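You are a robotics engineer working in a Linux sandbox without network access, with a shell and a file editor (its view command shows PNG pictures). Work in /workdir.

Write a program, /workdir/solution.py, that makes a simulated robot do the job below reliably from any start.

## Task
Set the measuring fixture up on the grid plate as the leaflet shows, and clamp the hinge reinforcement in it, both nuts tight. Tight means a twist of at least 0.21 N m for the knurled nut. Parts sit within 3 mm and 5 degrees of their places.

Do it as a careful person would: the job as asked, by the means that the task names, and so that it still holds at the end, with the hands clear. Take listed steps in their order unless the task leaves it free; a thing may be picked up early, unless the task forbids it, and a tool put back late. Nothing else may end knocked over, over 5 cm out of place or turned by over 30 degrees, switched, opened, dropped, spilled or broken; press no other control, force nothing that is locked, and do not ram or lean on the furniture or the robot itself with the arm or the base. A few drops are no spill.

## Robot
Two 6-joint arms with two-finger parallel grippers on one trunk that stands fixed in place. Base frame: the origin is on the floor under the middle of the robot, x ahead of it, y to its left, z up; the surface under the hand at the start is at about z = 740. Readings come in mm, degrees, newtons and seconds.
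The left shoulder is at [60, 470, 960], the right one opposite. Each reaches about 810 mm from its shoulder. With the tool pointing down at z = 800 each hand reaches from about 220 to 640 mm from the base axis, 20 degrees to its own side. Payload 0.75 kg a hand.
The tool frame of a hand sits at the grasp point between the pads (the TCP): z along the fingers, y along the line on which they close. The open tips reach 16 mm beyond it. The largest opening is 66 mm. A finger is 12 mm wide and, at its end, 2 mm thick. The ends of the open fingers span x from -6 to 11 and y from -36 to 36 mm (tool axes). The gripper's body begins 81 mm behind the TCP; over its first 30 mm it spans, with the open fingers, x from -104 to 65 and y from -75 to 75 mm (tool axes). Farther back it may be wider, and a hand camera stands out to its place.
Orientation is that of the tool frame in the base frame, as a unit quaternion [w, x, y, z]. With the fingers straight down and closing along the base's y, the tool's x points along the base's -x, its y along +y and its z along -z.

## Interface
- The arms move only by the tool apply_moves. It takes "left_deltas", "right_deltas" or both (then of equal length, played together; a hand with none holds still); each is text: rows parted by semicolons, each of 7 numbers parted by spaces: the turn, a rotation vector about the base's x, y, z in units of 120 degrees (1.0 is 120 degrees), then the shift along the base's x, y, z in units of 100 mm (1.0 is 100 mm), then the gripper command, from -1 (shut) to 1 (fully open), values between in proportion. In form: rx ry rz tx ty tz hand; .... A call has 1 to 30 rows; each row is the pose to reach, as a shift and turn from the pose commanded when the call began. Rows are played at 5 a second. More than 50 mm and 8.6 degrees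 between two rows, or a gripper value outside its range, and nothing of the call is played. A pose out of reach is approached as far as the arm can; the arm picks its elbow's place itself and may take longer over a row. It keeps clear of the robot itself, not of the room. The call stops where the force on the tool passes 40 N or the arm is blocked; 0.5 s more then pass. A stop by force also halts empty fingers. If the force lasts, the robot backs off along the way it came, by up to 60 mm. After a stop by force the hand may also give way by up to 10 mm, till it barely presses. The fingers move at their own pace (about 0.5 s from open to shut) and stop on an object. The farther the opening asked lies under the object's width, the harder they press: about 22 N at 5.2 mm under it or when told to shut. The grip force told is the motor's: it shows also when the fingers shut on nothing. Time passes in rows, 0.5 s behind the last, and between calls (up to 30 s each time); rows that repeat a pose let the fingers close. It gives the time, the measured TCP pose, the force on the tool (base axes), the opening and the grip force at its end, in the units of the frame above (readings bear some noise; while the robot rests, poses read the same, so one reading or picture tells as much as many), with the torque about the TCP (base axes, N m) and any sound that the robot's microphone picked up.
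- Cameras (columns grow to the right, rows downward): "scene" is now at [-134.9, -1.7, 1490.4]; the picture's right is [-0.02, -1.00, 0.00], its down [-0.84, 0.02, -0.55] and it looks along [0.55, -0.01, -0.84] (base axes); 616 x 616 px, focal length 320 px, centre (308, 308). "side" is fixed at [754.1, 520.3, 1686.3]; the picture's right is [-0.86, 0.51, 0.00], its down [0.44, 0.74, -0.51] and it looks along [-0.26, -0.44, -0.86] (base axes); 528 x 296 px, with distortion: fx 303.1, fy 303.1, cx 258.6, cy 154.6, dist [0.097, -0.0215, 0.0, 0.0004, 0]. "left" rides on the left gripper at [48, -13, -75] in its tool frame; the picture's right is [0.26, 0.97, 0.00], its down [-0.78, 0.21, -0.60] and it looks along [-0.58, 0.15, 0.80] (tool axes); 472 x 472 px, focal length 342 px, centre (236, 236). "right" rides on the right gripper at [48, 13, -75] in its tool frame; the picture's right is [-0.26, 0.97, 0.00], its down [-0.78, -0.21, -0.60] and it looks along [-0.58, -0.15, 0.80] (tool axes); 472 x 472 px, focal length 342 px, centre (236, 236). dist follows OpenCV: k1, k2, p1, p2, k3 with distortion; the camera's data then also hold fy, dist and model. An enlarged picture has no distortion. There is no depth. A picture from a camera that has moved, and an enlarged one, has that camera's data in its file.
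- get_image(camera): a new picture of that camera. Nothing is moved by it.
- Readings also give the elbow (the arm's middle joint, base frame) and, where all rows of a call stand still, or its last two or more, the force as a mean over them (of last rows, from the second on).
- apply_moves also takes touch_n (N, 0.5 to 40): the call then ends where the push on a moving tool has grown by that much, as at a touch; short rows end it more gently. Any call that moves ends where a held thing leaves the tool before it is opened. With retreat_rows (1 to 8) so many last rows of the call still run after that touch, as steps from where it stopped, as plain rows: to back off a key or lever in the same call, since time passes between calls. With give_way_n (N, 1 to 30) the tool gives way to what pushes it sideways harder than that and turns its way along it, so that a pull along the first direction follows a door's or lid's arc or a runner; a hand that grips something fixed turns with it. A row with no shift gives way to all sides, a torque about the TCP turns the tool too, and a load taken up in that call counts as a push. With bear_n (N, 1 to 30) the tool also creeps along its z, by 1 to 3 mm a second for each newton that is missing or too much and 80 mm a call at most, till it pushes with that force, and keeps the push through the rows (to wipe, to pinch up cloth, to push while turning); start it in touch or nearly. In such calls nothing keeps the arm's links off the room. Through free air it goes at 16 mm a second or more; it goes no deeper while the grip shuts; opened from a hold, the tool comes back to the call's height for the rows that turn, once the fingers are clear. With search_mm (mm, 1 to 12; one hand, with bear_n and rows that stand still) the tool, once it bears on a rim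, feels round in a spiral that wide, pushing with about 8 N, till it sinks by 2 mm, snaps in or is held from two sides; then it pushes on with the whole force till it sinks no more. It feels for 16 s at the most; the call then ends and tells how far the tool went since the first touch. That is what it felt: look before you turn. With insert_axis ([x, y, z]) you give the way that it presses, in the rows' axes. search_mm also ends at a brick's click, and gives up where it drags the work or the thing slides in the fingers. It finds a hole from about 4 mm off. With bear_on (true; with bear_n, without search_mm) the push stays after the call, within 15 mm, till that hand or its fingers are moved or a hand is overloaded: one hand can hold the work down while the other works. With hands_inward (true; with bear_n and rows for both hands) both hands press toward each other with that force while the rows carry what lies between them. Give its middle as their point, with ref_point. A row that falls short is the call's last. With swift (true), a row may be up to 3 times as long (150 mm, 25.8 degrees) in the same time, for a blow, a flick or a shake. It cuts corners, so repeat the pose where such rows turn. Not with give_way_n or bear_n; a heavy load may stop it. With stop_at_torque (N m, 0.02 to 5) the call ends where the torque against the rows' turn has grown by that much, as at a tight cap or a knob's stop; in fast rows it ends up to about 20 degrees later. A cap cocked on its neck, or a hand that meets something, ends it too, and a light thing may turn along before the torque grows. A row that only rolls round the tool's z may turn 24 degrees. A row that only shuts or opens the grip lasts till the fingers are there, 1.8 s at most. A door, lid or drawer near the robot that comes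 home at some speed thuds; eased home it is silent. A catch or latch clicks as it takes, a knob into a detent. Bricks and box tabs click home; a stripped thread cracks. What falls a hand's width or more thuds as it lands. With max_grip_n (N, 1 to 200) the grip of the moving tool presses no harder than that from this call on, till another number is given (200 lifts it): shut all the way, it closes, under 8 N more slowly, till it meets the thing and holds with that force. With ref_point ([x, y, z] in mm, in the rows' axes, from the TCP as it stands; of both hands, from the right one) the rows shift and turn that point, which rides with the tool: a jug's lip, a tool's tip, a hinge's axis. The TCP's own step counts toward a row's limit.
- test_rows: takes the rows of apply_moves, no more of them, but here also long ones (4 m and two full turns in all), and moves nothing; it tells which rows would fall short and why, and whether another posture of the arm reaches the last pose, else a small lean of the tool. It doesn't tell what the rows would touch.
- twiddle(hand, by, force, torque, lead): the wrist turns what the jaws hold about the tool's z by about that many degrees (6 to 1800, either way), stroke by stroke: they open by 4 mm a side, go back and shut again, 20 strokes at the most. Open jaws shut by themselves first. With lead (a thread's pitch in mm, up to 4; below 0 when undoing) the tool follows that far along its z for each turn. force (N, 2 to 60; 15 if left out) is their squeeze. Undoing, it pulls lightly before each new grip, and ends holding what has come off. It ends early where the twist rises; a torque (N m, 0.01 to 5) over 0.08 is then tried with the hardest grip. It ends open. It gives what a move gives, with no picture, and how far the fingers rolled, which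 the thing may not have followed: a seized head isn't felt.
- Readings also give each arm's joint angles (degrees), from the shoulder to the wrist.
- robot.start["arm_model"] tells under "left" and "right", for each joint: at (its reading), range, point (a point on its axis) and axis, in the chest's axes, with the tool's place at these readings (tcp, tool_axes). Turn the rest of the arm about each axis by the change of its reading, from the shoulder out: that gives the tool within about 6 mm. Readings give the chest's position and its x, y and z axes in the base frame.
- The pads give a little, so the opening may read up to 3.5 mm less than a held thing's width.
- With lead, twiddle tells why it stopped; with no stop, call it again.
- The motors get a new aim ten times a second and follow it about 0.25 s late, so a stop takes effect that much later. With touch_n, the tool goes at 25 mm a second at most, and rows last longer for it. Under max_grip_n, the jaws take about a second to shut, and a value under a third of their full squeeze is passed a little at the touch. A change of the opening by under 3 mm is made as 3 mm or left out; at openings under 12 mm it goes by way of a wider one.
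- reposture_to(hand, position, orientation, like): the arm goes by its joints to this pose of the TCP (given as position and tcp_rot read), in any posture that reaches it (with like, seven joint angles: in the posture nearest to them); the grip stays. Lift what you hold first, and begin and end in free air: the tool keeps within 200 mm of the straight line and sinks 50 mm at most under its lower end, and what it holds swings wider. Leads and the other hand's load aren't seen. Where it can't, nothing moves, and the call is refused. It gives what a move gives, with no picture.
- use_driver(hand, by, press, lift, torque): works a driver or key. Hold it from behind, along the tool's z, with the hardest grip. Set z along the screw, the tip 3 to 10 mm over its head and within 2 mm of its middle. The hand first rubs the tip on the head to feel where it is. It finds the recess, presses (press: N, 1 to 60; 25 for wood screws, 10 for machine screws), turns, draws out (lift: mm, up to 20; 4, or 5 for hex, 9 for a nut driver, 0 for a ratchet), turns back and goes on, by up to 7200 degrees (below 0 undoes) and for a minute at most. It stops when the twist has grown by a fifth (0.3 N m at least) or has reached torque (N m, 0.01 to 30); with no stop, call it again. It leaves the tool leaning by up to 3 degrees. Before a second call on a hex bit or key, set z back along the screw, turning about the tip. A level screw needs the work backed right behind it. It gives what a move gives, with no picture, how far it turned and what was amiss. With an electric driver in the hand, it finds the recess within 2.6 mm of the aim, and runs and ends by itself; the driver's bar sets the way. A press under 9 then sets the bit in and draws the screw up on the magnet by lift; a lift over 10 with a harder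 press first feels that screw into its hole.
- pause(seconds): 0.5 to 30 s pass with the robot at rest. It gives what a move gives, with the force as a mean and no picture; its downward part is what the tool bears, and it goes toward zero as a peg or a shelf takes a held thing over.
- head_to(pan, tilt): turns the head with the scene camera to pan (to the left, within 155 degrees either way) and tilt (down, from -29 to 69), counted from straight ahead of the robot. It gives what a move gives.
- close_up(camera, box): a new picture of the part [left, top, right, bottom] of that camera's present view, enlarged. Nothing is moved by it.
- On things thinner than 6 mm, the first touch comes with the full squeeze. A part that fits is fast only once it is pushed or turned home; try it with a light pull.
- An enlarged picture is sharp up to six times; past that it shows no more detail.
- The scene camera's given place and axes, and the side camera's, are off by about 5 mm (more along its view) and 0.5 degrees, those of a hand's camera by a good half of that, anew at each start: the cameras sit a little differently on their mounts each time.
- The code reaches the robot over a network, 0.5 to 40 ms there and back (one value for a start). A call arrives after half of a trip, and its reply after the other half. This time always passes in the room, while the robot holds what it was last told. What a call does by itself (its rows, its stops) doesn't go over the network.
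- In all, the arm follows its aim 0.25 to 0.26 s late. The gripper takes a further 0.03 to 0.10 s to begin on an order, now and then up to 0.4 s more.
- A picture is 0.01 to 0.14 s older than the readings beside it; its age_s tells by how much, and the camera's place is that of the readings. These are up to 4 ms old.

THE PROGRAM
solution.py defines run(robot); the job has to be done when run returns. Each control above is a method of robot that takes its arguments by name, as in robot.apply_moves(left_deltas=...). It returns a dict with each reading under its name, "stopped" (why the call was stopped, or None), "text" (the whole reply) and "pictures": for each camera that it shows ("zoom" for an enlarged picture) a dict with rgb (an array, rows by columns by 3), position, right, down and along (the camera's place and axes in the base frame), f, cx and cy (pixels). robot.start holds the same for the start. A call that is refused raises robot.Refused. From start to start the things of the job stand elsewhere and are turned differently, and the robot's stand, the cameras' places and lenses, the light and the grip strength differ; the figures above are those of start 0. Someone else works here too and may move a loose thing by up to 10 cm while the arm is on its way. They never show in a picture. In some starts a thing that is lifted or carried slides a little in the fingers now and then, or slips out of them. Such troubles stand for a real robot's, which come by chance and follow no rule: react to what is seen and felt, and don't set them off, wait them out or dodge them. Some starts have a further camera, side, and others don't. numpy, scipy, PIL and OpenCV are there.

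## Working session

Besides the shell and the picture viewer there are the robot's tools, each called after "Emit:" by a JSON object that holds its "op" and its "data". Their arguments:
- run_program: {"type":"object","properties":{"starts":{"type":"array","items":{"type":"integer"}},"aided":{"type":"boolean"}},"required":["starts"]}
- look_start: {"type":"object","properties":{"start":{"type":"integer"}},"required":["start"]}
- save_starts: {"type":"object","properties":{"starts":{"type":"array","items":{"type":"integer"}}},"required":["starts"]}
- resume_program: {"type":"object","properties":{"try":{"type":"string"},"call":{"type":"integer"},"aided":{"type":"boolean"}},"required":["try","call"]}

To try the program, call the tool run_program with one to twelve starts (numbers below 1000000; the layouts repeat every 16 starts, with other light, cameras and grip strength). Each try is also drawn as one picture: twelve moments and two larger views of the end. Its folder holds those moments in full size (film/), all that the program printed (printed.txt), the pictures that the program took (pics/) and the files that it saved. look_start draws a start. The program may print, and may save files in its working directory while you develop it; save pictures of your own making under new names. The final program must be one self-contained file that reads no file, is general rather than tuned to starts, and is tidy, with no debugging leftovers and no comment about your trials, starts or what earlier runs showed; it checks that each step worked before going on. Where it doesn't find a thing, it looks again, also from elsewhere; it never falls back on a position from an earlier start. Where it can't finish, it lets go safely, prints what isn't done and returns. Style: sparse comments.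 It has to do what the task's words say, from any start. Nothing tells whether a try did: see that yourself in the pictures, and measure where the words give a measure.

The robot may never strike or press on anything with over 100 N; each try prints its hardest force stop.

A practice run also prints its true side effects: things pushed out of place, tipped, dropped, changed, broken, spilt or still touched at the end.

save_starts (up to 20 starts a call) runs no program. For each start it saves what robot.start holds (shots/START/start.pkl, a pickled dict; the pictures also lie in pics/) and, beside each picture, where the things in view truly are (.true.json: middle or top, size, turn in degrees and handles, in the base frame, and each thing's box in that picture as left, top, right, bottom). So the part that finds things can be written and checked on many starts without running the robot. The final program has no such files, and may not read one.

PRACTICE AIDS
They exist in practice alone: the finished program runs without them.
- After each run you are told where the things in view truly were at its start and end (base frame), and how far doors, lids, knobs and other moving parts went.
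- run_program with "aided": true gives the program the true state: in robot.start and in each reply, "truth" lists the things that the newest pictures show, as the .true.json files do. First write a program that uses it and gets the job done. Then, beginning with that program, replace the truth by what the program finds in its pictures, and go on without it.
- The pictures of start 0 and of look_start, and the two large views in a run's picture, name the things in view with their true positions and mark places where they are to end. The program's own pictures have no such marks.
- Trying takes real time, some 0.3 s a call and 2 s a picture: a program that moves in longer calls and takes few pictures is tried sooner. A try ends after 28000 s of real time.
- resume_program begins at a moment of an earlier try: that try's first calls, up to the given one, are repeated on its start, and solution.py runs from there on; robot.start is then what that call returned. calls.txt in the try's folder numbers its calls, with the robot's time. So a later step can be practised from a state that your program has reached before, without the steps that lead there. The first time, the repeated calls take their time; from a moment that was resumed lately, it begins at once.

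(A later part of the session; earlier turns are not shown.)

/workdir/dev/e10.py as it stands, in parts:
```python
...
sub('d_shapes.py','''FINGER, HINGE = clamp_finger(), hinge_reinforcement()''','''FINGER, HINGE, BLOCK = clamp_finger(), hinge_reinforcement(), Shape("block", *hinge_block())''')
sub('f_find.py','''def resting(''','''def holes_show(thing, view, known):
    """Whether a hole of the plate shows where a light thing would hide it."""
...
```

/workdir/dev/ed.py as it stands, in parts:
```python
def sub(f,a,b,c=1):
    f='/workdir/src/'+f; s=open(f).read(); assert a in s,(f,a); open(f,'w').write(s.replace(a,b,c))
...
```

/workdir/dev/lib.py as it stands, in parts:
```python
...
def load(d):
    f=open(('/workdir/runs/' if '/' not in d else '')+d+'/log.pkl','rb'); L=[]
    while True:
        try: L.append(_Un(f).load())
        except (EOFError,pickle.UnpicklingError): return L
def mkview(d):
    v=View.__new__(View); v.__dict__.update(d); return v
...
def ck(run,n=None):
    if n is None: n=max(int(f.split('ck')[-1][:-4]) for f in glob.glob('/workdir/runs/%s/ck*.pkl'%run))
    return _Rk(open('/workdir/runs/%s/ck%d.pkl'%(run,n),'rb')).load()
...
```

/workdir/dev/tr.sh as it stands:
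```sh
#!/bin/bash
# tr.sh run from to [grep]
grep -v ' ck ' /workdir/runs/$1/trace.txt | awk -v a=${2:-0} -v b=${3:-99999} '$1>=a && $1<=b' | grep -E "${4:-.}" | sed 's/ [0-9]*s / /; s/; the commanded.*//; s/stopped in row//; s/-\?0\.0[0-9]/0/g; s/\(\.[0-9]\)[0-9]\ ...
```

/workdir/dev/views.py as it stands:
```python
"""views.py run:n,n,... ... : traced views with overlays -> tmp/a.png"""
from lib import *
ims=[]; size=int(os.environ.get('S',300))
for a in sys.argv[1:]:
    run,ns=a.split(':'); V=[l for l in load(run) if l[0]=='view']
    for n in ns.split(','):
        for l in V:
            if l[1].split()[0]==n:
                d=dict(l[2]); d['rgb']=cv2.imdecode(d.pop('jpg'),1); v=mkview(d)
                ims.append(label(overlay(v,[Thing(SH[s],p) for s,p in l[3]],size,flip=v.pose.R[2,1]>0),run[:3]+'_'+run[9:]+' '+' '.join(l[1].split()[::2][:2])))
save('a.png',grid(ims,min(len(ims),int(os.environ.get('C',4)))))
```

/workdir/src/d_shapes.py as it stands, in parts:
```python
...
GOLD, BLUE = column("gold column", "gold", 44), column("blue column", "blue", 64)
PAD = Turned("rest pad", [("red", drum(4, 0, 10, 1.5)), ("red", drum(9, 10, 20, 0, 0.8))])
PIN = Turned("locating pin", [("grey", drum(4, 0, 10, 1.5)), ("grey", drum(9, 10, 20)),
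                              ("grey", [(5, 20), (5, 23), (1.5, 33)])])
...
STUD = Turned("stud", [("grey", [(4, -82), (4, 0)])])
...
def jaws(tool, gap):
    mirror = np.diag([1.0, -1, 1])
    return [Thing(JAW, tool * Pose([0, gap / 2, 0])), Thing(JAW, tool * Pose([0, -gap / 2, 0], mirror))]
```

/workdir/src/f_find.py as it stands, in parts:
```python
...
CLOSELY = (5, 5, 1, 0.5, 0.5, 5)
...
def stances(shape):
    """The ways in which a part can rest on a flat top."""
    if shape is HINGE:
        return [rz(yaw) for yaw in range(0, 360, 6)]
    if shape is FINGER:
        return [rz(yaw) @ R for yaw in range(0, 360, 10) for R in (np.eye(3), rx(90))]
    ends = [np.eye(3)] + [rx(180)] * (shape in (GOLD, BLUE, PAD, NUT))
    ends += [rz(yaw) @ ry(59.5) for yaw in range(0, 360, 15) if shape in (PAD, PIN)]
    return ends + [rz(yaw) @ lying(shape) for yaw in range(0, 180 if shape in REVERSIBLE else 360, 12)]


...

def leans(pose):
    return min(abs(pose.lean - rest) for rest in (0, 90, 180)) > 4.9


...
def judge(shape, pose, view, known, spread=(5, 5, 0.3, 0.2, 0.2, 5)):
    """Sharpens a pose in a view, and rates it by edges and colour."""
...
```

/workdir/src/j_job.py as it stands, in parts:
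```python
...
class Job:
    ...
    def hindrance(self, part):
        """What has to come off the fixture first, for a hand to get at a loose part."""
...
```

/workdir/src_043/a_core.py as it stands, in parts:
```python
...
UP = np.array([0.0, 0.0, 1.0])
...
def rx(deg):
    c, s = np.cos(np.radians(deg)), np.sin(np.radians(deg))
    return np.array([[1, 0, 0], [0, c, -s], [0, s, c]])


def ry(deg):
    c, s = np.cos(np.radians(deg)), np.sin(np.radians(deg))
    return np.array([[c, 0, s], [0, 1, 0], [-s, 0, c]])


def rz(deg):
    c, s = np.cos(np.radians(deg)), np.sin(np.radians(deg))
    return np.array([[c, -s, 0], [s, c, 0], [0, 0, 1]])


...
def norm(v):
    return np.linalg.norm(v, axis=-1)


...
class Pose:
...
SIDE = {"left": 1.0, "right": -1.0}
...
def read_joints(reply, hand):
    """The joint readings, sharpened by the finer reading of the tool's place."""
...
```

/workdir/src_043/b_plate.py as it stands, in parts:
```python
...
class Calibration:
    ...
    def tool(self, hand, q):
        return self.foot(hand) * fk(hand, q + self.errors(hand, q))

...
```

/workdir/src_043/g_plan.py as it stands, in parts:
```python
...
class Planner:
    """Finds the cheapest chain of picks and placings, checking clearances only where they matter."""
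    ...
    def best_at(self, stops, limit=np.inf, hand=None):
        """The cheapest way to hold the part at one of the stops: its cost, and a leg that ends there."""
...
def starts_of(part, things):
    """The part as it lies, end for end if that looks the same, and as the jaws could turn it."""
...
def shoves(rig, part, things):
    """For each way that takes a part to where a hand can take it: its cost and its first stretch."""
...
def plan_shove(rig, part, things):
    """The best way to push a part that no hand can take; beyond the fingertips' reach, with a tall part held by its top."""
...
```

View /workdir/tmp/a.png

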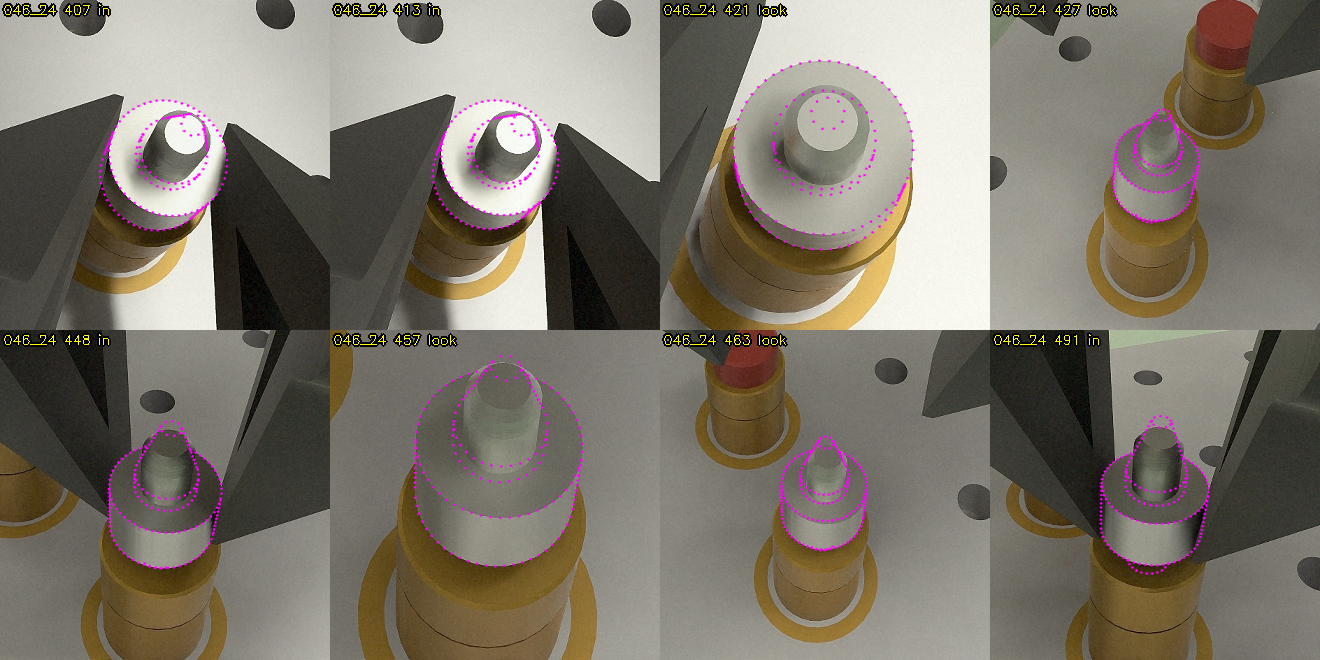

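```bash
cd /workdir && dev/tr.sh 046_start19 526 915 "" | grep -v -E "settle|in hand|span|centre|searched|look around|wide" | cut -c1-110 | head -75; sed -n '140,460p' src/g_plan.py
```

```text
526 look [4.3 -1.6 0] 0 0.1
526 TROUBLE the locating pin is not where it was
530 inspect locating pin [-5.2 -6.4 6.0] -135.9 11.6 0.1
542 found 0 0 ()
544 inspect locating pin [-5.9 -6.5 6.8] -134.0 11.7 0.1
557 ===== locating pin 7.2 ((right 30)) 0
560 look [0.1 -0.3 0.2] 0.2 0.7
563 look [-0.2 0.1 0] -0.5 0.7
567 grasp [4.3 -0.3 12.1] 16.5 25.3
571 STOP  5 (right hand): the held thing left the tool
574 TROUBLE the locating pin has left the hand
577 inspect locating pin [-5.0 -5.4 6.1] -91.2 13.4 0.1
589 gone rest pad [556 -3.1 790]
591 inspect rest pad [-2.5 -1.1 -5.9] -0.7 0 0.3
591 gone gold column [556 -3.1 768]
593 inspect gold column [-4.0 -3.6 4.4] 0.1 0.2 0.5
593 found 1 0 ((locating pin [586 -118 769] 90))
595 inspect locating pin [-3.4 -1.7 0] -33.2 90 0.2
597 inspect locating pin [-5.2 -4.9 6.0] -90.2 10.4 0.1
627 inspect locating pin [3.0 -1.5 0.1] -0.2 59.1 0.1
627 ===== locating pin 6.8 ((left 45)) 0
630 look [0 0 0.2] -1.7 0.8
633 look [0 -0.1 0.5] -0.8 0.8
641 grasp [4.0 -1.0 12.8] 16.5 24.9
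652 enter [0 0 0] [0.8 -0.6 -0.3] 0.8 3.6
660 enter [-0.8 0.9 0] [-1.5 2.9 -4.6] 0.6 0
663 home [-1.0 3.0 0.6] 0.6 0.5 [-3.7 4.5 5.8]
677 look [0.1 0 0.1] -0.4 0.6
690 found 0 1 ()
692 inspect locating pin [-6.2 -4.1 9.2] -134.3 14.9 0.2
730 inspect locating pin [-0.2 -0.5 0.5] 2.3 90.2 0.6
730 TROUBLE no way was found to take the locating pin
736 inspect locating pin [-0.3 -0.6 0.5] 1.6 90.2 0.6
736 TROUBLE no way was found to take the locating pin
742 inspect locating pin [-1.9 -1.3 0] 179.6 89.9 0.2
742 TROUBLE no way was found to take the locating pin
754 found 0 1 ()
756 inspect locating pin [-5.0 -3.8 6.7] -90.4 19.0 0.2
829 ===== locating pin 13.5 ((left 5) (right 60)) 0
832 look [1.8 -20.6 -1.0] -0.7 0.1
832 TROUBLE the locating pin is not where it was
836 inspect locating pin [-5.8 -3.6 8.2] -133.4 13.2 0.2
848 found 0 1 ()
850 inspect locating pin [-7.3 -4.0 10.2] -177.5 17.0 0.2
866 ===== locating pin 6.8 ((right 60)) 0
869 look [5.8 -13.8 -2.3] -150.9 0.7
869 TROUBLE the locating pin lies otherwise than thought
871 inspect locating pin [-2.9 -1.4 0.1] -5.0 90 0.2
871 TROUBLE no way was found to take the locating pin
883 found 0 1 ()
885 inspect locating pin [-6.3 -4.0 9.0] -134.1 14.9 0.2
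906 ===== shove locating pin 10 locating pin [-6.7 25.1 0]
909 look [3.4 -9.0 -0.3] 177.0 0.6
909 TROUBLE the locating pin lies otherwise than thought
911 inspect locating pin [-3.5 -1.4 0] 3.7 90.1 0.2
911 TROUBLE no way was found to take the locating pin

BLOCKED = 9.0


@dataclass(eq=False)
class Stop:
    """Where a part is taken, or let go to sink by drop; it comes free of it when raised by depth.

    A part that lies askew by some degrees is turned into this pose by the closing jaws.
    With shove, the part is not let go here but moved on by that much, to push another one."""
    pose: Pose
    depth: float = 0.0
    toll: float = 0.0
    drop: float = 0.0
    seats: tuple = ()
    skew: float = 0.0
    shove: np.ndarray = None
    shoved: Thing = None

    @property
    def seat(self):
        return self.pose.raised(-self.drop)

    def opening(self, width):
        return min(OPEN, width + JAW_PLAY + 0.5 * abs(self.skew))


@dataclass(eq=False)
class Leg:
    hand: str
    hold: Hold
    pick: Pose
    place: Pose
    start: Stop
    stop: Stop


@dataclass(eq=False)
class Way:
    """The legs of a part, the room that they need, and the loose parts that stand in it."""
    cost: float
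    part: Thing
    legs: list = ()
    room: list = ()
    blockers: list = ()


def split_loose(things):
    return [thing for thing in things if not thing.loose], [thing for thing in things if thing.loose]


class Planner:
    """Finds the cheapest chain of picks and placings, checking clearances only where they matter."""

    def __init__(self, rig, part, things, holds=None):
        self.rig, self.part, self.shape = rig, part, part.shape
        self.things = [thing for thing in things if thing is not part]
        self.holds, self.spins = holds or holds_of(part.shape), spins_of(part.shape)
        self.R = self.spins @ np.array([hold.tool.R for hold in self.holds])[:, None]
        self.p = np.einsum("sij,hj->hsi", self.spins, [hold.tool.p for hold in self.holds])
        self.hold_costs = np.array([hold.cost for hold in self.holds])
        self.costs, self.least, self.confirmed, self.surroundings = {}, {}, set(), {}

    def rate(self, stop):
        """Lower bounds on the cost of each hand, hold and spin at a stop."""
        if stop not in self.costs:
            down = -self.R[..., 2] @ stop.pose.R[2]
            sideways = abs(self.R[..., 1] @ stop.pose.R[2])
            able = (down > 0.45) & (sideways < 0.45)
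            R, p = stop.pose.R @ self.R[able], stop.pose(self.p[able])
            floor = stop.pose(self.shape.corners)[:, 2].min() + (stop.depth if self.shape in PEGS else 0)
            heights = R[:, 2] @ EXTREMES.T + p[:, 2:]
            height = heights[:, :4].min(1) - floor
            fixed = 2.2 * (1 - down[able]) + 8 * sideways[able] ** 2 + (np.maximum(3.5 - height, 0) / 2.5) ** 2
            fixed[(height < 1.3) | (heights[:, 4:].min(1) < TABLE + 2)] = np.inf
            self.costs[stop] = np.full((2, *able.shape), np.inf, np.float32)
            for k, hand in enumerate(SIDE):
                self.costs[stop][k][able] = fixed + strain(ik(hand, p, R)) + self.rig.arms[hand].misgivings(p, R)
            self.least[stop] = self.costs[stop].min(2)
        return self.least[stop]

    def approach(self, stop, hand, tool, width):
        """The cost of the tight spots at this pose, the pose from which the open hand best comes in, and its bodies."""
        arm, best = self.rig.arms[hand], (np.inf, None, [])
        tools = [tool.shifted(stop.shove * t) for t in (0, 0.33, 0.67, 1)] if stop.shoved else [tool]
        if any(arm.joints(pose, SPARE) is None for pose in tools + [tool.raised(stop.depth + 16)]):
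            return best
        if stop not in self.surroundings:
            near = [thing for thing in self.things if thing.distance(stop.pose.p) < 330]
            seats = [thing for thing in near if thing in stop.seats or thing.shape is PLATE]
            fixed, loose = split_loose([thing for thing in near if thing not in seats])
            self.surroundings[stop] = Obstacles(seats + [self.part] * bool(stop.skew)), Obstacles(fixed), Obstacles(loose)
        seats, fixed, loose = self.surroundings[stop]
        for cost, palms, hover in ((0.7, PALM, tool.raised(0.8 * HOVER)), (0, SWEEP, tool * Pose(-UP * HOVER))):
            bodies = [body for pose in tools for body in hand_bodies(hand, pose, stop.opening(width), palms)]
            gap = fixed.clearance(bodies, 8, table=False)
            if gap < 2 or seats.clearance(bodies[:2], 2) < 1 or seats.clearance(bodies[2:], 4) < 3:
                break
            spare = loose.clearance(bodies, 9, table=False)
            cost += (8 - gap) ** 2 / 12 + (BLOCKED if spare < 3 else (9 - spare) ** 2 / 10)
            if cost < best[0] and arm.joints(hover, SPARE) is not None:
                best = cost, hover, bodies
        return best

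    def tool(self, stop, k, h):
        spin = self.costs[stop][k, h].argmin()
        return stop.pose * Pose(self.p[h, spin], self.R[h, spin]), spin

    def confirm(self, stop, k, h):
        """Checks the best spin of a hold; True if that was done before."""
        tool, spin = self.tool(stop, k, h)
        if (stop, k, h, spin) in self.confirmed:
            return True
        self.confirmed.add((stop, k, h, spin))
        self.costs[stop][k, h, spin] += self.approach(stop, list(SIDE)[k], tool, self.holds[h].width)[0]
        self.least[stop][k, h] = self.costs[stop][k, h].min()
        return False

    def best_at(self, stops, limit=np.inf, hand=None):
        """The cheapest way to hold the part at one of the stops: its cost, and a leg that ends there."""
        barred = np.array([[0 if hand in (None, own) else np.inf] for own in SIDE])
        costs = np.array([self.rate(stop) + stop.toll + self.hold_costs + barred for stop in stops])
        while costs.size and costs.min() < limit:
            s, k, h = np.unravel_index(costs.argmin(), costs.shape)
            if self.confirm(stops[s], k, h):
                return costs[s, k, h], Leg(list(SIDE)[k], self.holds[h], None, self.tool(stops[s], k, h)[0], None, stops[s])
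            costs[s, k, h] = self.least[stops[s]][k, h] + stops[s].toll + self.hold_costs[h]
        return np.inf, None

    def cheapest(self, stops, table, first, last):
        """The best chain by the bounds as they stand: its cost and its (from, hand and hold, to).

        The stops before first are starts, those from last on are goals."""
        tolls, own = np.array([stop.toll for stop in stops]), np.tile(self.hold_costs, 2)
        sources, arrive, best, steps = np.arange(first), tolls, (np.inf, 0, 0), []
        while len(sources) and len(steps) < 4:
            leaving = table[sources] + arrive[sources, None]
            totals = table + (leaving.min(0) + own)
            steps.append((totals.argmin(1), sources[leaving.argmin(0)]))
            arrive = totals.min(1) + tolls
            best = min(best, (arrive[last:].min(), len(steps), last + arrive[last:].argmin()))
            sources = first + np.flatnonzero(arrive[first:last] < best[0])
        chain, at = [], best[2]
        for chosen, sources in steps[:best[1]][::-1]:
            chain.insert(0, (sources[chosen[at]], chosen[at], at))
            at = chain[0][0]
        return best[0], chain

    def search(self, starts, stations, goals, limit=np.inf):
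        """The best way that costs less than the limit."""
        stops = starts + stations + goals
        table = np.array([self.rate(stop).ravel() for stop in stops])
        for _ in range(900 if goals else 0):
            cost, chain = self.cheapest(stops, table, len(starts), len(starts + stations))
            if not cost < limit:
                break
            ends = [(s, *divmod(column, len(self.holds))) for a, column, b in chain for s in (a, b)]
            if all([self.confirm(stops[s], k, h) for s, k, h in ends]):
                tools = [self.tool(stops[s], k, h)[0] for s, k, h in ends]
                return self.way(cost, [Leg(list(SIDE)[k], self.holds[h], *tools[2 * n:2 * n + 2], stops[a], stops[b])
                                       for n, ((a, k, h), (b, _, _)) in enumerate(zip(ends[::2], ends[1::2]))])
            for s, k, h in ends:
                for near in np.argsort(self.least[stops[s]][k] + self.hold_costs)[:5].tolist() + [h] * 8:
                    if np.isfinite(self.least[stops[s]][k, near]):
                        self.confirm(stops[s], k, near)
                table[s] = self.least[stops[s]].ravel()
        return Way(np.inf, self.part)

    def way(self, cost, legs):
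        room = [body for leg in legs for stop, tool in ((leg.start, leg.pick), (leg.stop, leg.place))
                for body in self.approach(stop, leg.hand, tool, leg.hold.width)[2]]
        room += [Thing(self.shape, stop.pose.raised(rise)) for leg in legs for rise in (0, 20)
                 for stop in [leg.stop] + [leg.start] * bool(leg.start.skew)]
        room = [Thing(body.shape, body.pose, placed=True) for body in room]
        blockers = [thing for thing in self.things if thing.loose and Obstacles([thing]).clearance(room, 4, table=False) < 3]
        return Way(cost, self.part, legs, room, blockers)


def with_room(shape, stops, things, least):
    """The stops at which the part keeps clear of what is fixed; a loose part in its way costs a toll."""
    fixed, loose = map(Obstacles, split_loose(things))
    kept = []
    for stop in stops:
        bodies = [Thing(shape, stop.pose.raised(rise)) for rise in (stop.depth + 10 * bool(stop.depth), 30)]
        if fixed.clearance(bodies, least + 1, table=False) > least:
            spare = loose.clearance(bodies + [Thing(shape, stop.pose)], 12, table=False)
            stop.toll += BLOCKED if spare < 3 else (12 - spare) ** 2 / 20
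            kept.append(stop)
    return kept


def starts_of(part, things):
    """The part as it lies, end for end if that looks the same, and as the jaws could turn it."""
    shape, poses = part.shape, [part.pose]
    if shape in REVERSIBLE and isinstance(shape, Turned):
        poses.append(part.pose * Pose(UP * shape.height, rx(180)))
    stops = [Stop(pose, part.depth, seats=tuple(thing for thing in things if part.depth and thing.placed
                                                and thing.distance(part.pose.p) < 12)) for pose in poses]
    if part.depth or (isinstance(shape, Turned) and not 45 < part.pose.lean < 135):
        return stops
    pivot = part.pose(handles(shape)[0][2].mean(0))
    skewed = [Stop(pose.turned(rz(skew), pivot), toll=1.5 + (skew / 16) ** 2, skew=skew)
              for pose in poses for skew in (-30, -22, -12, 12, 22, 30)]
    return stops + with_room(shape, skewed, [thing for thing in things if thing is not part], 3)


def free_spots(shape, things, count):
    """Well spread places on the table with room for a part and a hand around it, and how good each is."""
    spots = box(np.arange(280, 650, 25), np.arange(-550, 551, 25), (TABLE,))
    room = np.min([thing.distance(spots + UP * z) for thing in things for z in (10, 35)], axis=0) - shape.size
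    room = np.minimum(room, spots[:, 0] - 235 - shape.size)
    reach = np.array([norm(spots[:, :2] - shoulder[:2]) for shoulder in SHOULDER.values()])
    merit = np.minimum(room, 55) - 0.3 * np.maximum(reach.max(0) - 560, 0).clip(0, 100) - 0.3 * abs(reach.min(0) - 480)
    chosen = []
    for k in np.argsort(-merit):
        if room[k] > 12 and all(norm(spots[k] - spots[other]) > 70 for other in chosen):
            chosen.append(k)
    return [(spots[k], ((55 - min(room[k], 55)) / 30) ** 2) for k in chosen[:count]]


def table_stops(shape, things, count=4):
    """Places on the table where a part may be put down."""
    if shape is HINGE:
        spots = [(spot, 0) for spot in box(np.arange(290, 600, 40), np.arange(-480, 481, 40), (TABLE,))
                 if min(thing.distance(spot + 10 * UP) for thing in things if not thing.loose) > 45]
        ways = [(rz(yaw), 4.0) for yaw in range(0, 360, 20)]
    elif shape is FINGER:
        spots, ways = free_spots(shape, things, count), [(rz(yaw), 4.0) for yaw in range(0, 360, 15)]
    else:
        spots = free_spots(shape, things, count)
        ways = [(np.eye(3), 6.0 if shape in PEGS else 4.0)] + [(rz(yaw) @ lying(shape), 8.0) for yaw in range(0, 360, 30)]
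    return with_room(shape, [Stop(resting(shape, R, spot, TABLE), toll=toll + cramped)
                             for spot, cramped in spots for R, toll in ways], things, 8)


def hole_stops(shape, things, plate):
    """The plate's holes that the fixture does not need."""
    needed = np.vstack([*RINGS.values(), GRID[3, [1, 4]]])
    return with_room(shape, [Stop(plate * Pose(hole - UP * PEGS[shape]), PEGS[shape], 4.0)
                             for hole in HOLES if shape in PEGS and norm(needed - hole).min() > 1], things, 8)


def plan(rig, part, things, goals):
    """The best way for a part to one of the goals, if need be by way of places where it is taken anew."""
    planner, others = Planner(rig, part, things), [thing for thing in things if thing is not part]
    starts = starts_of(part, things)
    if planner.best_at(starts)[1] is None:
        return Way(np.inf, part)
    direct = planner.search(starts, [], goals)
    if direct.cost < 7.5:
        return direct
    stations = table_stops(part.shape, others) + hole_stops(part.shape, others, rig.calibration.plate)
    return min(direct, planner.search(starts, stations, goals, direct.cost), key=lambda way: way.cost)


def shoves(rig, part, things):
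    """For each way that takes a part to where a hand can take it: its cost and its first stretch."""
    obstacles, found = Obstacles([thing for thing in things if thing is not part]), []
    planner, least = Planner(rig, part, things, holds_of(part.shape)[::2]), min(6, obstacles.clearance([part], table=False) - 1)
    for way in circle(1, count=24)[1:]:
        options = [(np.inf, 0)]
        for distance in range(20, 190, 20):
            moved = part.pose.shifted(way * distance)
            if obstacles.clearance([Thing(part.shape, moved)], 7, table=False) < least or moved.p[0] > 850:
                break
            if distance / 60 < min(options)[0]:
                options.append((planner.best_at([Stop(moved)], 8)[0] * 1.5 + distance / 60, distance))
        cost, distance = min(options)
        found += [(cost, way * min(distance, 60))] * bool(np.isfinite(cost))
    return found


def plan_nudge(rig, part, things, shifts):
    """The best way to push a part that no hand can take with the shut fingertips."""
    skin = part.pose(part.shape.skin)
    level, options = skin[:, 2].min(), []
    low = skin[skin[:, 2] < level + 16] - part.middle
    R = np.array([tool_axes(azimuth, tilt) for azimuth in range(0, 360, 15) for tilt in (0, 15, 30, 40, 50)])
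    tips = R @ TIP - UP * (3.5 + 4.5 * abs(R[:, 2, :1]))
    for (cost, by), share, run_up, hand in itertools.product(shifts, (0, -0.45, 0.45, -0.8, 0.8), (9, 15), SIDE):
        way = unit(by)
        side = np.cross(UP, way)
        aside = share * abs(low @ side).max()
        touched = low[abs(low @ side - aside) < 4]
        if len(touched):
            start = np.r_[(part.middle + aside * side + way * ((touched @ way).min() - run_up))[:2], level]
            p, shove = start - tips, by + way * (run_up - 3)
            costs = cost + 3 * share ** 2 + run_up / 30 + 1 + R[:, 2, 2] + rig.arms[hand].misgivings(p, R)
            costs += np.maximum(strain(ik(hand, p, R)), strain(ik(hand, p + shove, R)))
            options += [(costs[k], hand, Pose(p[k], R[k]), shove) for k in np.argsort(costs)[:12] if np.isfinite(costs[k])]
    obstacles, own = Obstacles([thing for thing in things if thing is not part]), Obstacles([part])
    for cost, hand, tool, shove in sorted(options, key=lambda option: option[0]):
        down, along = [tool.raised(rise) for rise in (0, 20, 45)], [tool.shifted(shove * t) for t in (0.33, 0.67, 1)]
        poses = down + along + [along[-1].raised(45)]
        if (all(obstacles.clearance(hand_bodies(hand, pose, 0), 2) >= 2 for pose in poses)
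                and all(own.clearance(hand_bodies(hand, pose, 0), 2) >= 2 for pose in down)
                and all(rig.arms[hand].joints(pose, SPARE) is not None for pose in poses)):
            return Way(cost, part, [Leg(hand, None, tool, tool, None, Stop(part.pose, shove=shove, shoved=part))])
    return Way(np.inf, part)


def plan_shove(rig, part, things):
    """The best way to push a part that no hand can take; beyond the fingertips' reach, with a tall part held by its top."""
    points, shifts = part.pose(part.shape.skin), shoves(rig, part, things)
    best = plan_nudge(rig, part, things, shifts)
    centre = part.pose(key_point(part.shape)) * [1, 1, 0] + UP * (TABLE + 4)
    for pusher in things:
        if pusher.loose and pusher is not part and pusher.shape in (WHITE_SPACER, BLUE, SPHERE):
            goals = []
            for (cost, by), aside in itertools.product(shifts, (0, -6, 6)):
                way, side = unit(by), np.cross(UP, unit(by))
                behind = points[abs((points - centre) @ side - aside) < 11]
                start = centre + aside * side + way * (((behind - centre) @ way).min() - 17)
                goals.append(Stop(Pose(start), toll=cost + 5 + abs(aside) / 3, shove=by + 7 * way, shoved=part))
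            goals = with_room(pusher.shape, goals, [thing for thing in things if thing not in (part, pusher)], 4)
            found = Planner(rig, pusher, things).search(starts_of(pusher, things), [], goals, best.cost)
            best = found if found.legs and not found.blockers else best
    return best
```

```bash
cd /workdir/dev && cat > q4.py <<'E'
from lib import *
import lib,time
run='046_start19'
ns=sorted(int(f.split('ck')[-1][:-4]) for f in glob.glob('/workdir/runs/%s/ck*.pkl'%run)); print(ns[-14:])
n=[k for k in ns if k<730][-1]; job=ck(run,n); cell=job.cell
for t in cell.things:
    if t.shape in (PIN,PAD,GOLD,BLUE): print(t.shape.name,np.round(t.middle),np.round(t.pose.R[:,2],2),t.placed,t.vouched)
part=[t for t in cell.things if t.shape is PIN and t.loose][0]
for rem in ([],[BLUE,PAD],[BLUE,PAD,GOLD,PIN],[BLUE,PAD,GOLD,PIN,STUD]):
    things=[t for t in cell.things if t is part or t.shape not in rem]
    c,leg=Planner(cell.rig,part,things).best_at(starts_of(part,things)); t=time.time()
    print([s.name for s in rem],c,leg and (leg.hand,round(180-leg.pick.lean)), len(shoves(cell.rig,part,things)), plan_shove(cell.rig,part,things).cost,time.time()-t)
print(job.hindrance(part))
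E
python3 q4.py; S=330 C=4 python3 views.py 046_start19:560,563,591,593,595,730,869,909 >/dev/null
```

```text
[374, 418, 449, 503, 557, 624, 727, 734, 740, 829, 866, 869, 906, 909]
rest pad [556.  -3. 790.] [0. 0. 1.] True True
blue column [ 557. -153.  778.] [0. 0. 1.] True False
gold column [556.  -3. 768.] [0. 0. 1.] True True
rest pad [ 557. -153.  810.] [0. 0. 1.] True False
gold column [506.  -3. 768.] [0. 0. 1.] True False
blue column [ 507. -153.  778.] [0. 0. 1.] True False
locating pin [506.  -3. 796.] [0. 0. 1.] True False
locating pin [ 585. -118.  769.] [-0.45  0.89 -0.  ] False True
[] inf None 9 inf 10.987940311431885
['blue column', 'rest pad'] inf None 12 4.263259331733323 7.29562520980835
['blue column', 'rest pad', 'gold column', 'locating pin'] inf None 14 4.263259331733323 6.015851736068726
['blue column', 'rest pad', 'gold column', 'locating pin', 'stud'] inf None 17 4.263259331733323 5.7205541133880615
None
```

View /workdir/tmp/a.png

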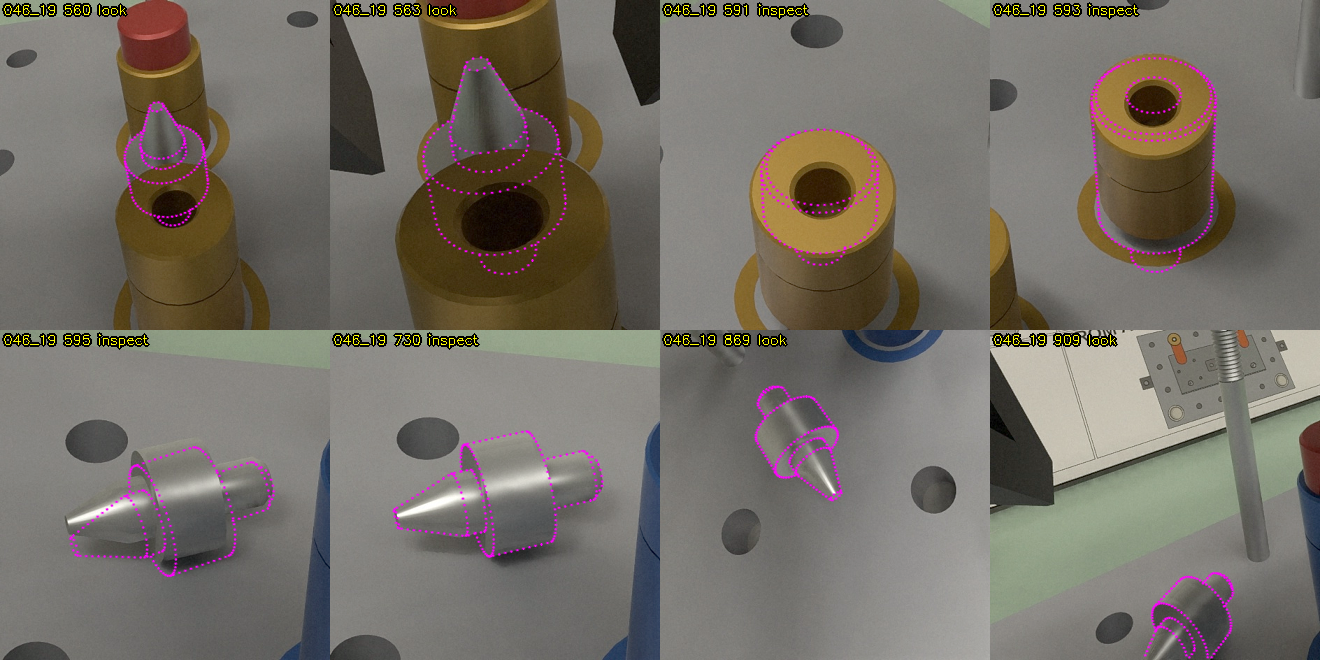

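```bash
cd /workdir && dev/tr.sh 046_start28 652 830 "" | grep -v -E "settle|span|centre|searched|look around|wide" | cut -c1-100 | head -50;  dev/tr.sh 046_start21 561 900 "STOP|TROUBLE|=====|INJECT" | cut -c1-100 | head -30; S=330 C=4 python3 dev/views.py 046_start28:656,660,661,662,663,664,665,666,667,668,669,670,671,672,673,674,675,676 >/dev/null
```

```text
652 INJECT hinge hinge reinforcement [543 -18.3 802] [12.2 9.2 0]
655 TRUE after (([553 -22.0 815] 0))
656 look [-1.8 8.3 0.3] -0.2 0.1
656 TROUBLE the hinge reinforcement is not where it was
659 inspect hinge reinforcement [23.1 9.7 -2.5] 0.1 0.6 0.6
663 ===== hinge reinforcement 8.1 ((right 45)) 0
665 look [-0.2 -1.7 0.9] 0 0.7
668 look [-0.1 0 1.0] 0 0.6
676 grasp [4.1 9.9 11.8] 43.5 32.9
677 STOP  5 (right hand): the force on the tool passed its limit at 40 N (the readings are from afte
677 TROUBLE the right hand was stopped
679 STOP  8 (right hand): the force on the tool passed its limit at 40 N (the readings are from afte
679 TROUBLE again the right hand was stopped
681 STOP  8 (right hand): the force on the tool passed its limit at 40 N (the readings are from afte
681 TROUBLE again the right hand was stopped
683 adrift [-2.0 -3.6 -23.2]
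683 TROUBLE again the right hand is held back
685 adrift [-1.5 -2.0 -17.9]
685 TROUBLE again the right hand is held back
694 inspect hinge reinforcement [23.2 -4.1 -1.5] 0.1 0.8 0.5
706 gone locating pin [506 -103 816]
708 inspect locating pin [-4.0 0.4 -2.9] 0.4 0 0.2
708 found 0 0 ()
710 inspect locating pin [-6.5 -2.3 7.9] -133.5 18.6 0.2
723 ===== hinge reinforcement 7.7 ((right 45)) 0
725 look [-0.4 -1.3 1.0] -0.3 0.6
728 look [0.1 0 1.1] 0.1 0.7
732 grasp [5.3 -1.0 12.1] 23.5 33.1
733 adrift [-3.0 -1.2 -20.0]
735 STOP  8 (right hand): the force on the tool passed its limit at 40 N (the readings are from afte
735 TROUBLE the right hand was stopped
737 STOP  7 (right hand): the force on the tool passed its limit at 40 N (the readings are from afte
737 TROUBLE again the right hand was stopped
739 adrift [-3.6 -1.5 -23.2]
739 TROUBLE again the right hand is held back
741 adrift [-2.7 -1.3 -19.1]
741 TROUBLE again the right hand is held back
743 adrift [-3.1 -1.4 -17.4]
743 TROUBLE again the right hand is held back
754 inspect hinge reinforcement [3.9 -16.0 2.3] -1.8 10.9 0.5
758 ===== hinge reinforcement 5.5 ((right 25)) 0
760 look [-1.7 2.2 -0.2] -0.7 0.5
763 look [0 -0.9 0.6] 0.6 0.6
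769 grasp [2.0 2.4 8.8] 23.5 33.4
772 in hand 0.6 [0.7 -0.4 -1.5] [1.9 0 -0.4]
774 in hand 0.6 [0 0 -0.2] [0 0.2 -0.3]
776 down [1.6 4.5 6.5] 1.3 2.9
780 look [1.6 1.0 0.1] -0.1 0.5
784 ===== locating pin 1.7 ((right 20)) 0
786 look [0.6 -9.3 -1.5] 1.3 0
575 ===== locating pin 6.3 ((right 60)) 0
577 TROUBLE the locating pin is not where it was
592 ===== shove locating pin 2.4 locating pin [22.5 -13.0 0]
615 ===== locating pin 13.0 ((right 0) (right 60)) 0
643 ===== locating pin 3.6 ((right 60)) 0
673 ===== black spacer 6.7 ((right 0) (left 40)) 0
698 ===== black spacer 2.6 ((left 40)) 0
726 ===== white spacer 2.0 ((right 35)) 0
757 ===== hinge reinforcement 3.8 ((right 30)) 0
772 INJECT hinge hinge reinforcement [535 -33.5 802] [11.9 -6.3 0]
776 TROUBLE the hinge reinforcement is not where it was
783 ===== hinge reinforcement 8.0 ((right 45)) 0
800 STOP  5 (right hand): the force on the tool passed its limit at 40 N (the readings are from afte
800 TROUBLE the right hand was stopped
802 TROUBLE again the right hand is held back
804 TROUBLE again the right hand is held back
808 STOP  3 (right hand): the force on the tool passed its limit at 40 N (the readings are from afte
810 STOP  9 (right hand): the force on the tool passed its limit at 40 N (the readings are from afte
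812 STOP  11 (right hand): the force on the tool passed its limit at 40 N (the readings are from aft
812 TROUBLE again the right arm was stopped on its way
815 STOP  7 (right hand): the force on the tool passed its limit at 40 N (the readings are from afte
817 STOP  20 (right hand): the force on the tool passed its limit at 40 N (the readings are from aft
819 STOP  11 (right hand): the force on the tool passed its limit at 40 N (the readings are from aft
819 TROUBLE again the right arm was stopped on its way
851 ===== hinge reinforcement 2.8 ((right 40)) 0
```

View /workdir/tmp/a.png

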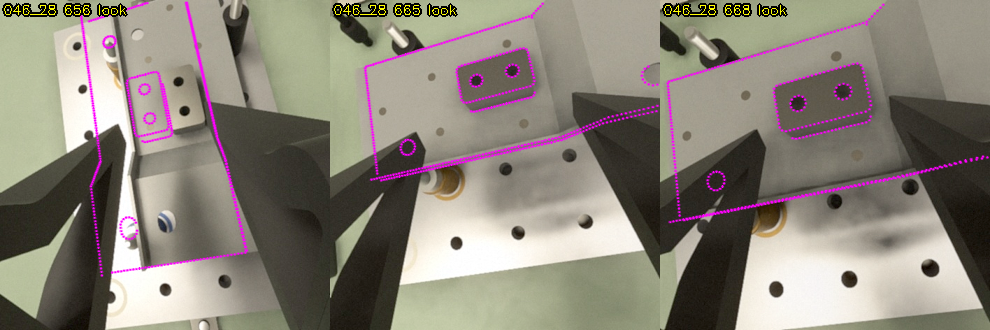

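```bash
cd /workdir/dev && cat > e12.py <<'E'
from ed import *
sub('f_find.py','''    ends += [rz(yaw) @ ry(59.5) for yaw in range(0, 360, 15) if shape in (PAD, PIN)]
''','''    ends += [rz(yaw) @ ry(lean) for yaw in range(0, 360, 15) for lean in {PAD: (59.5,), PIN: (59.5, 120)}.get(shape, ())]
''')
sub('f_find.py','''def leans(pose):''','''def end_for_end(pin):
    """The pose of a pin whose collar lies the same, with peg and cone swapped."""
    return pin * Pose(30 * UP, rx(180))


def leans(pose):''')
E
python3 e12.py; grep -n "def between" -A6 ../src/a_core.py; cat > q5.py <<'E'
from lib import *
out=[]
for run in sys.argv[1:]:
    L=load(run); cell=ck(run).cell; last=None; res=[]
    for l in L:
        if l[0]!='view':
            if 'left_position' in l[2]: last=l[2]
            continue
        if not l[3] or l[3][0][0]!='locating pin' or l[1].split()[2] not in('look','in'): continue
        d=dict(l[2]); d['rgb']=cv2.imdecode(d.pop('jpg'),1); v=mkview(d); pose=l[3][0][1]
        h=min(SIDE,key=lambda h:norm(cell.rig.calibration.tool(h,read_joints(last,h)).p-v.pose.p)); tool=cell.rig.calibration.tool(h,read_joints(last,h))
        known=jaws(tool,last[h+'_finger_gap'])+[t for t in cell.things if t.shape in(GOLD,BLUE) and t.placed]
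        a,b=(judge(PIN,p,v,known,CLOSELY).score for p in (pose,end_for_end(pose)))
        if a>.3 or b>.3: res.append((l[1].split()[0],l[1].split()[2],round(pose.lean),round(a,2),round(b,2)))
    print(run,len(res),[r for r in res if r[4]>r[3]-.08])
E
(python3 q5.py $(cd ../runs; ls -d 046_*) > /tmp/o1 &  python3 q5.py $(cd ../runs; ls -d 043_*) > /tmp/o2; wait); cat /tmp/o1 /tmp/o2 | sed "s/'//g; s/np.float64//g" | cut -c1-700
```

```text
67:def between(a, b):
68-    """The shortest turn that takes direction a to direction b."""
69-    axis = np.cross(a, b)
70-    return turn(unit(axis) * np.degrees(np.arctan2(norm(axis), a @ b)))
71-
72-
73-def orthonormal(M):
046_start16 27 [(484, look, 0, (0.27), (0.34))]
046_start17 33 [(276, look, 0, (0.32), (0.31)), (293, look, 0, (0.75), (0.69)), (311, look, 17, (0.5), (0.62))]
046_start18 19 [(457, in, 4, (0.61), (0.57)), (459, in, 4, (0.64), (0.63))]
046_start19 23 [(677, look, 0, (0.61), (0.55))]
046_start21 30 []
046_start22 25 [(203, look, 0, (0.6), (0.58)), (221, look, 0, (0.67), (0.6)), (436, look, 0, (0.35), (0.32))]
046_start23 18 [(391, look, 0, (0.69), (0.62)), (420, look, 0, (0.74), (0.7))]
046_start24 22 [(364, look, 64, (0.29), (0.32)), (383, look, 60, (0.53), (0.7)), (386, look, 60, (0.6), (0.68)), (395, in, 61, (0.48), (0.68)), (398, in, 2, (0.44), (0.63)), (407, in, 2, (0.49), (0.73)), (413, in, 3, (0.51), (0.76)), (418, in, 3, (0.52), (0.75)), (421, look, 8, (0.6), (0.8)), (427, look, 8, (0.6), (0.8)), (430, look, 8, (0.53), (0.69)), (437, in, 3, (0.35), (0.58)), (439, in, 1, (0.53), (0.77)), (448, in, 0, (0.52), (0.85)), (454, in, 0, (0.52), (0.8)), (457, look, 5, (0.63), (0.86)), (463, look, 8, (0.5), (0.73)), (466, look, 5, (0.54), (0.76)), (479, in, 5, (0.42), (0.83)), (481, in, 0, (0.41), (0.8)), (486, in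, 0, (0.5), (0.87)), (491, in, 0, (0.5), (0.87))]
046_start28 21 []
046_start29 18 [(495, in, 1, (0.64), (0.59))]
046_start30 16 []
046_start31 23 []
043_start44 16 []
043_start45 15 []
043_start46 17 []
043_start47 16 []
043_start48 18 []
043_start49 16 [(294, look, 0, (0.71), (0.65)), (300, look, 0, (0.59), (0.57))]
043_start50 17 []
043_start51 28 []
043_start52 13 [(319, look, 0, (0.37), (0.33))]
043_start53 0 []
043_start54 16 []
043_start55 15 []
```

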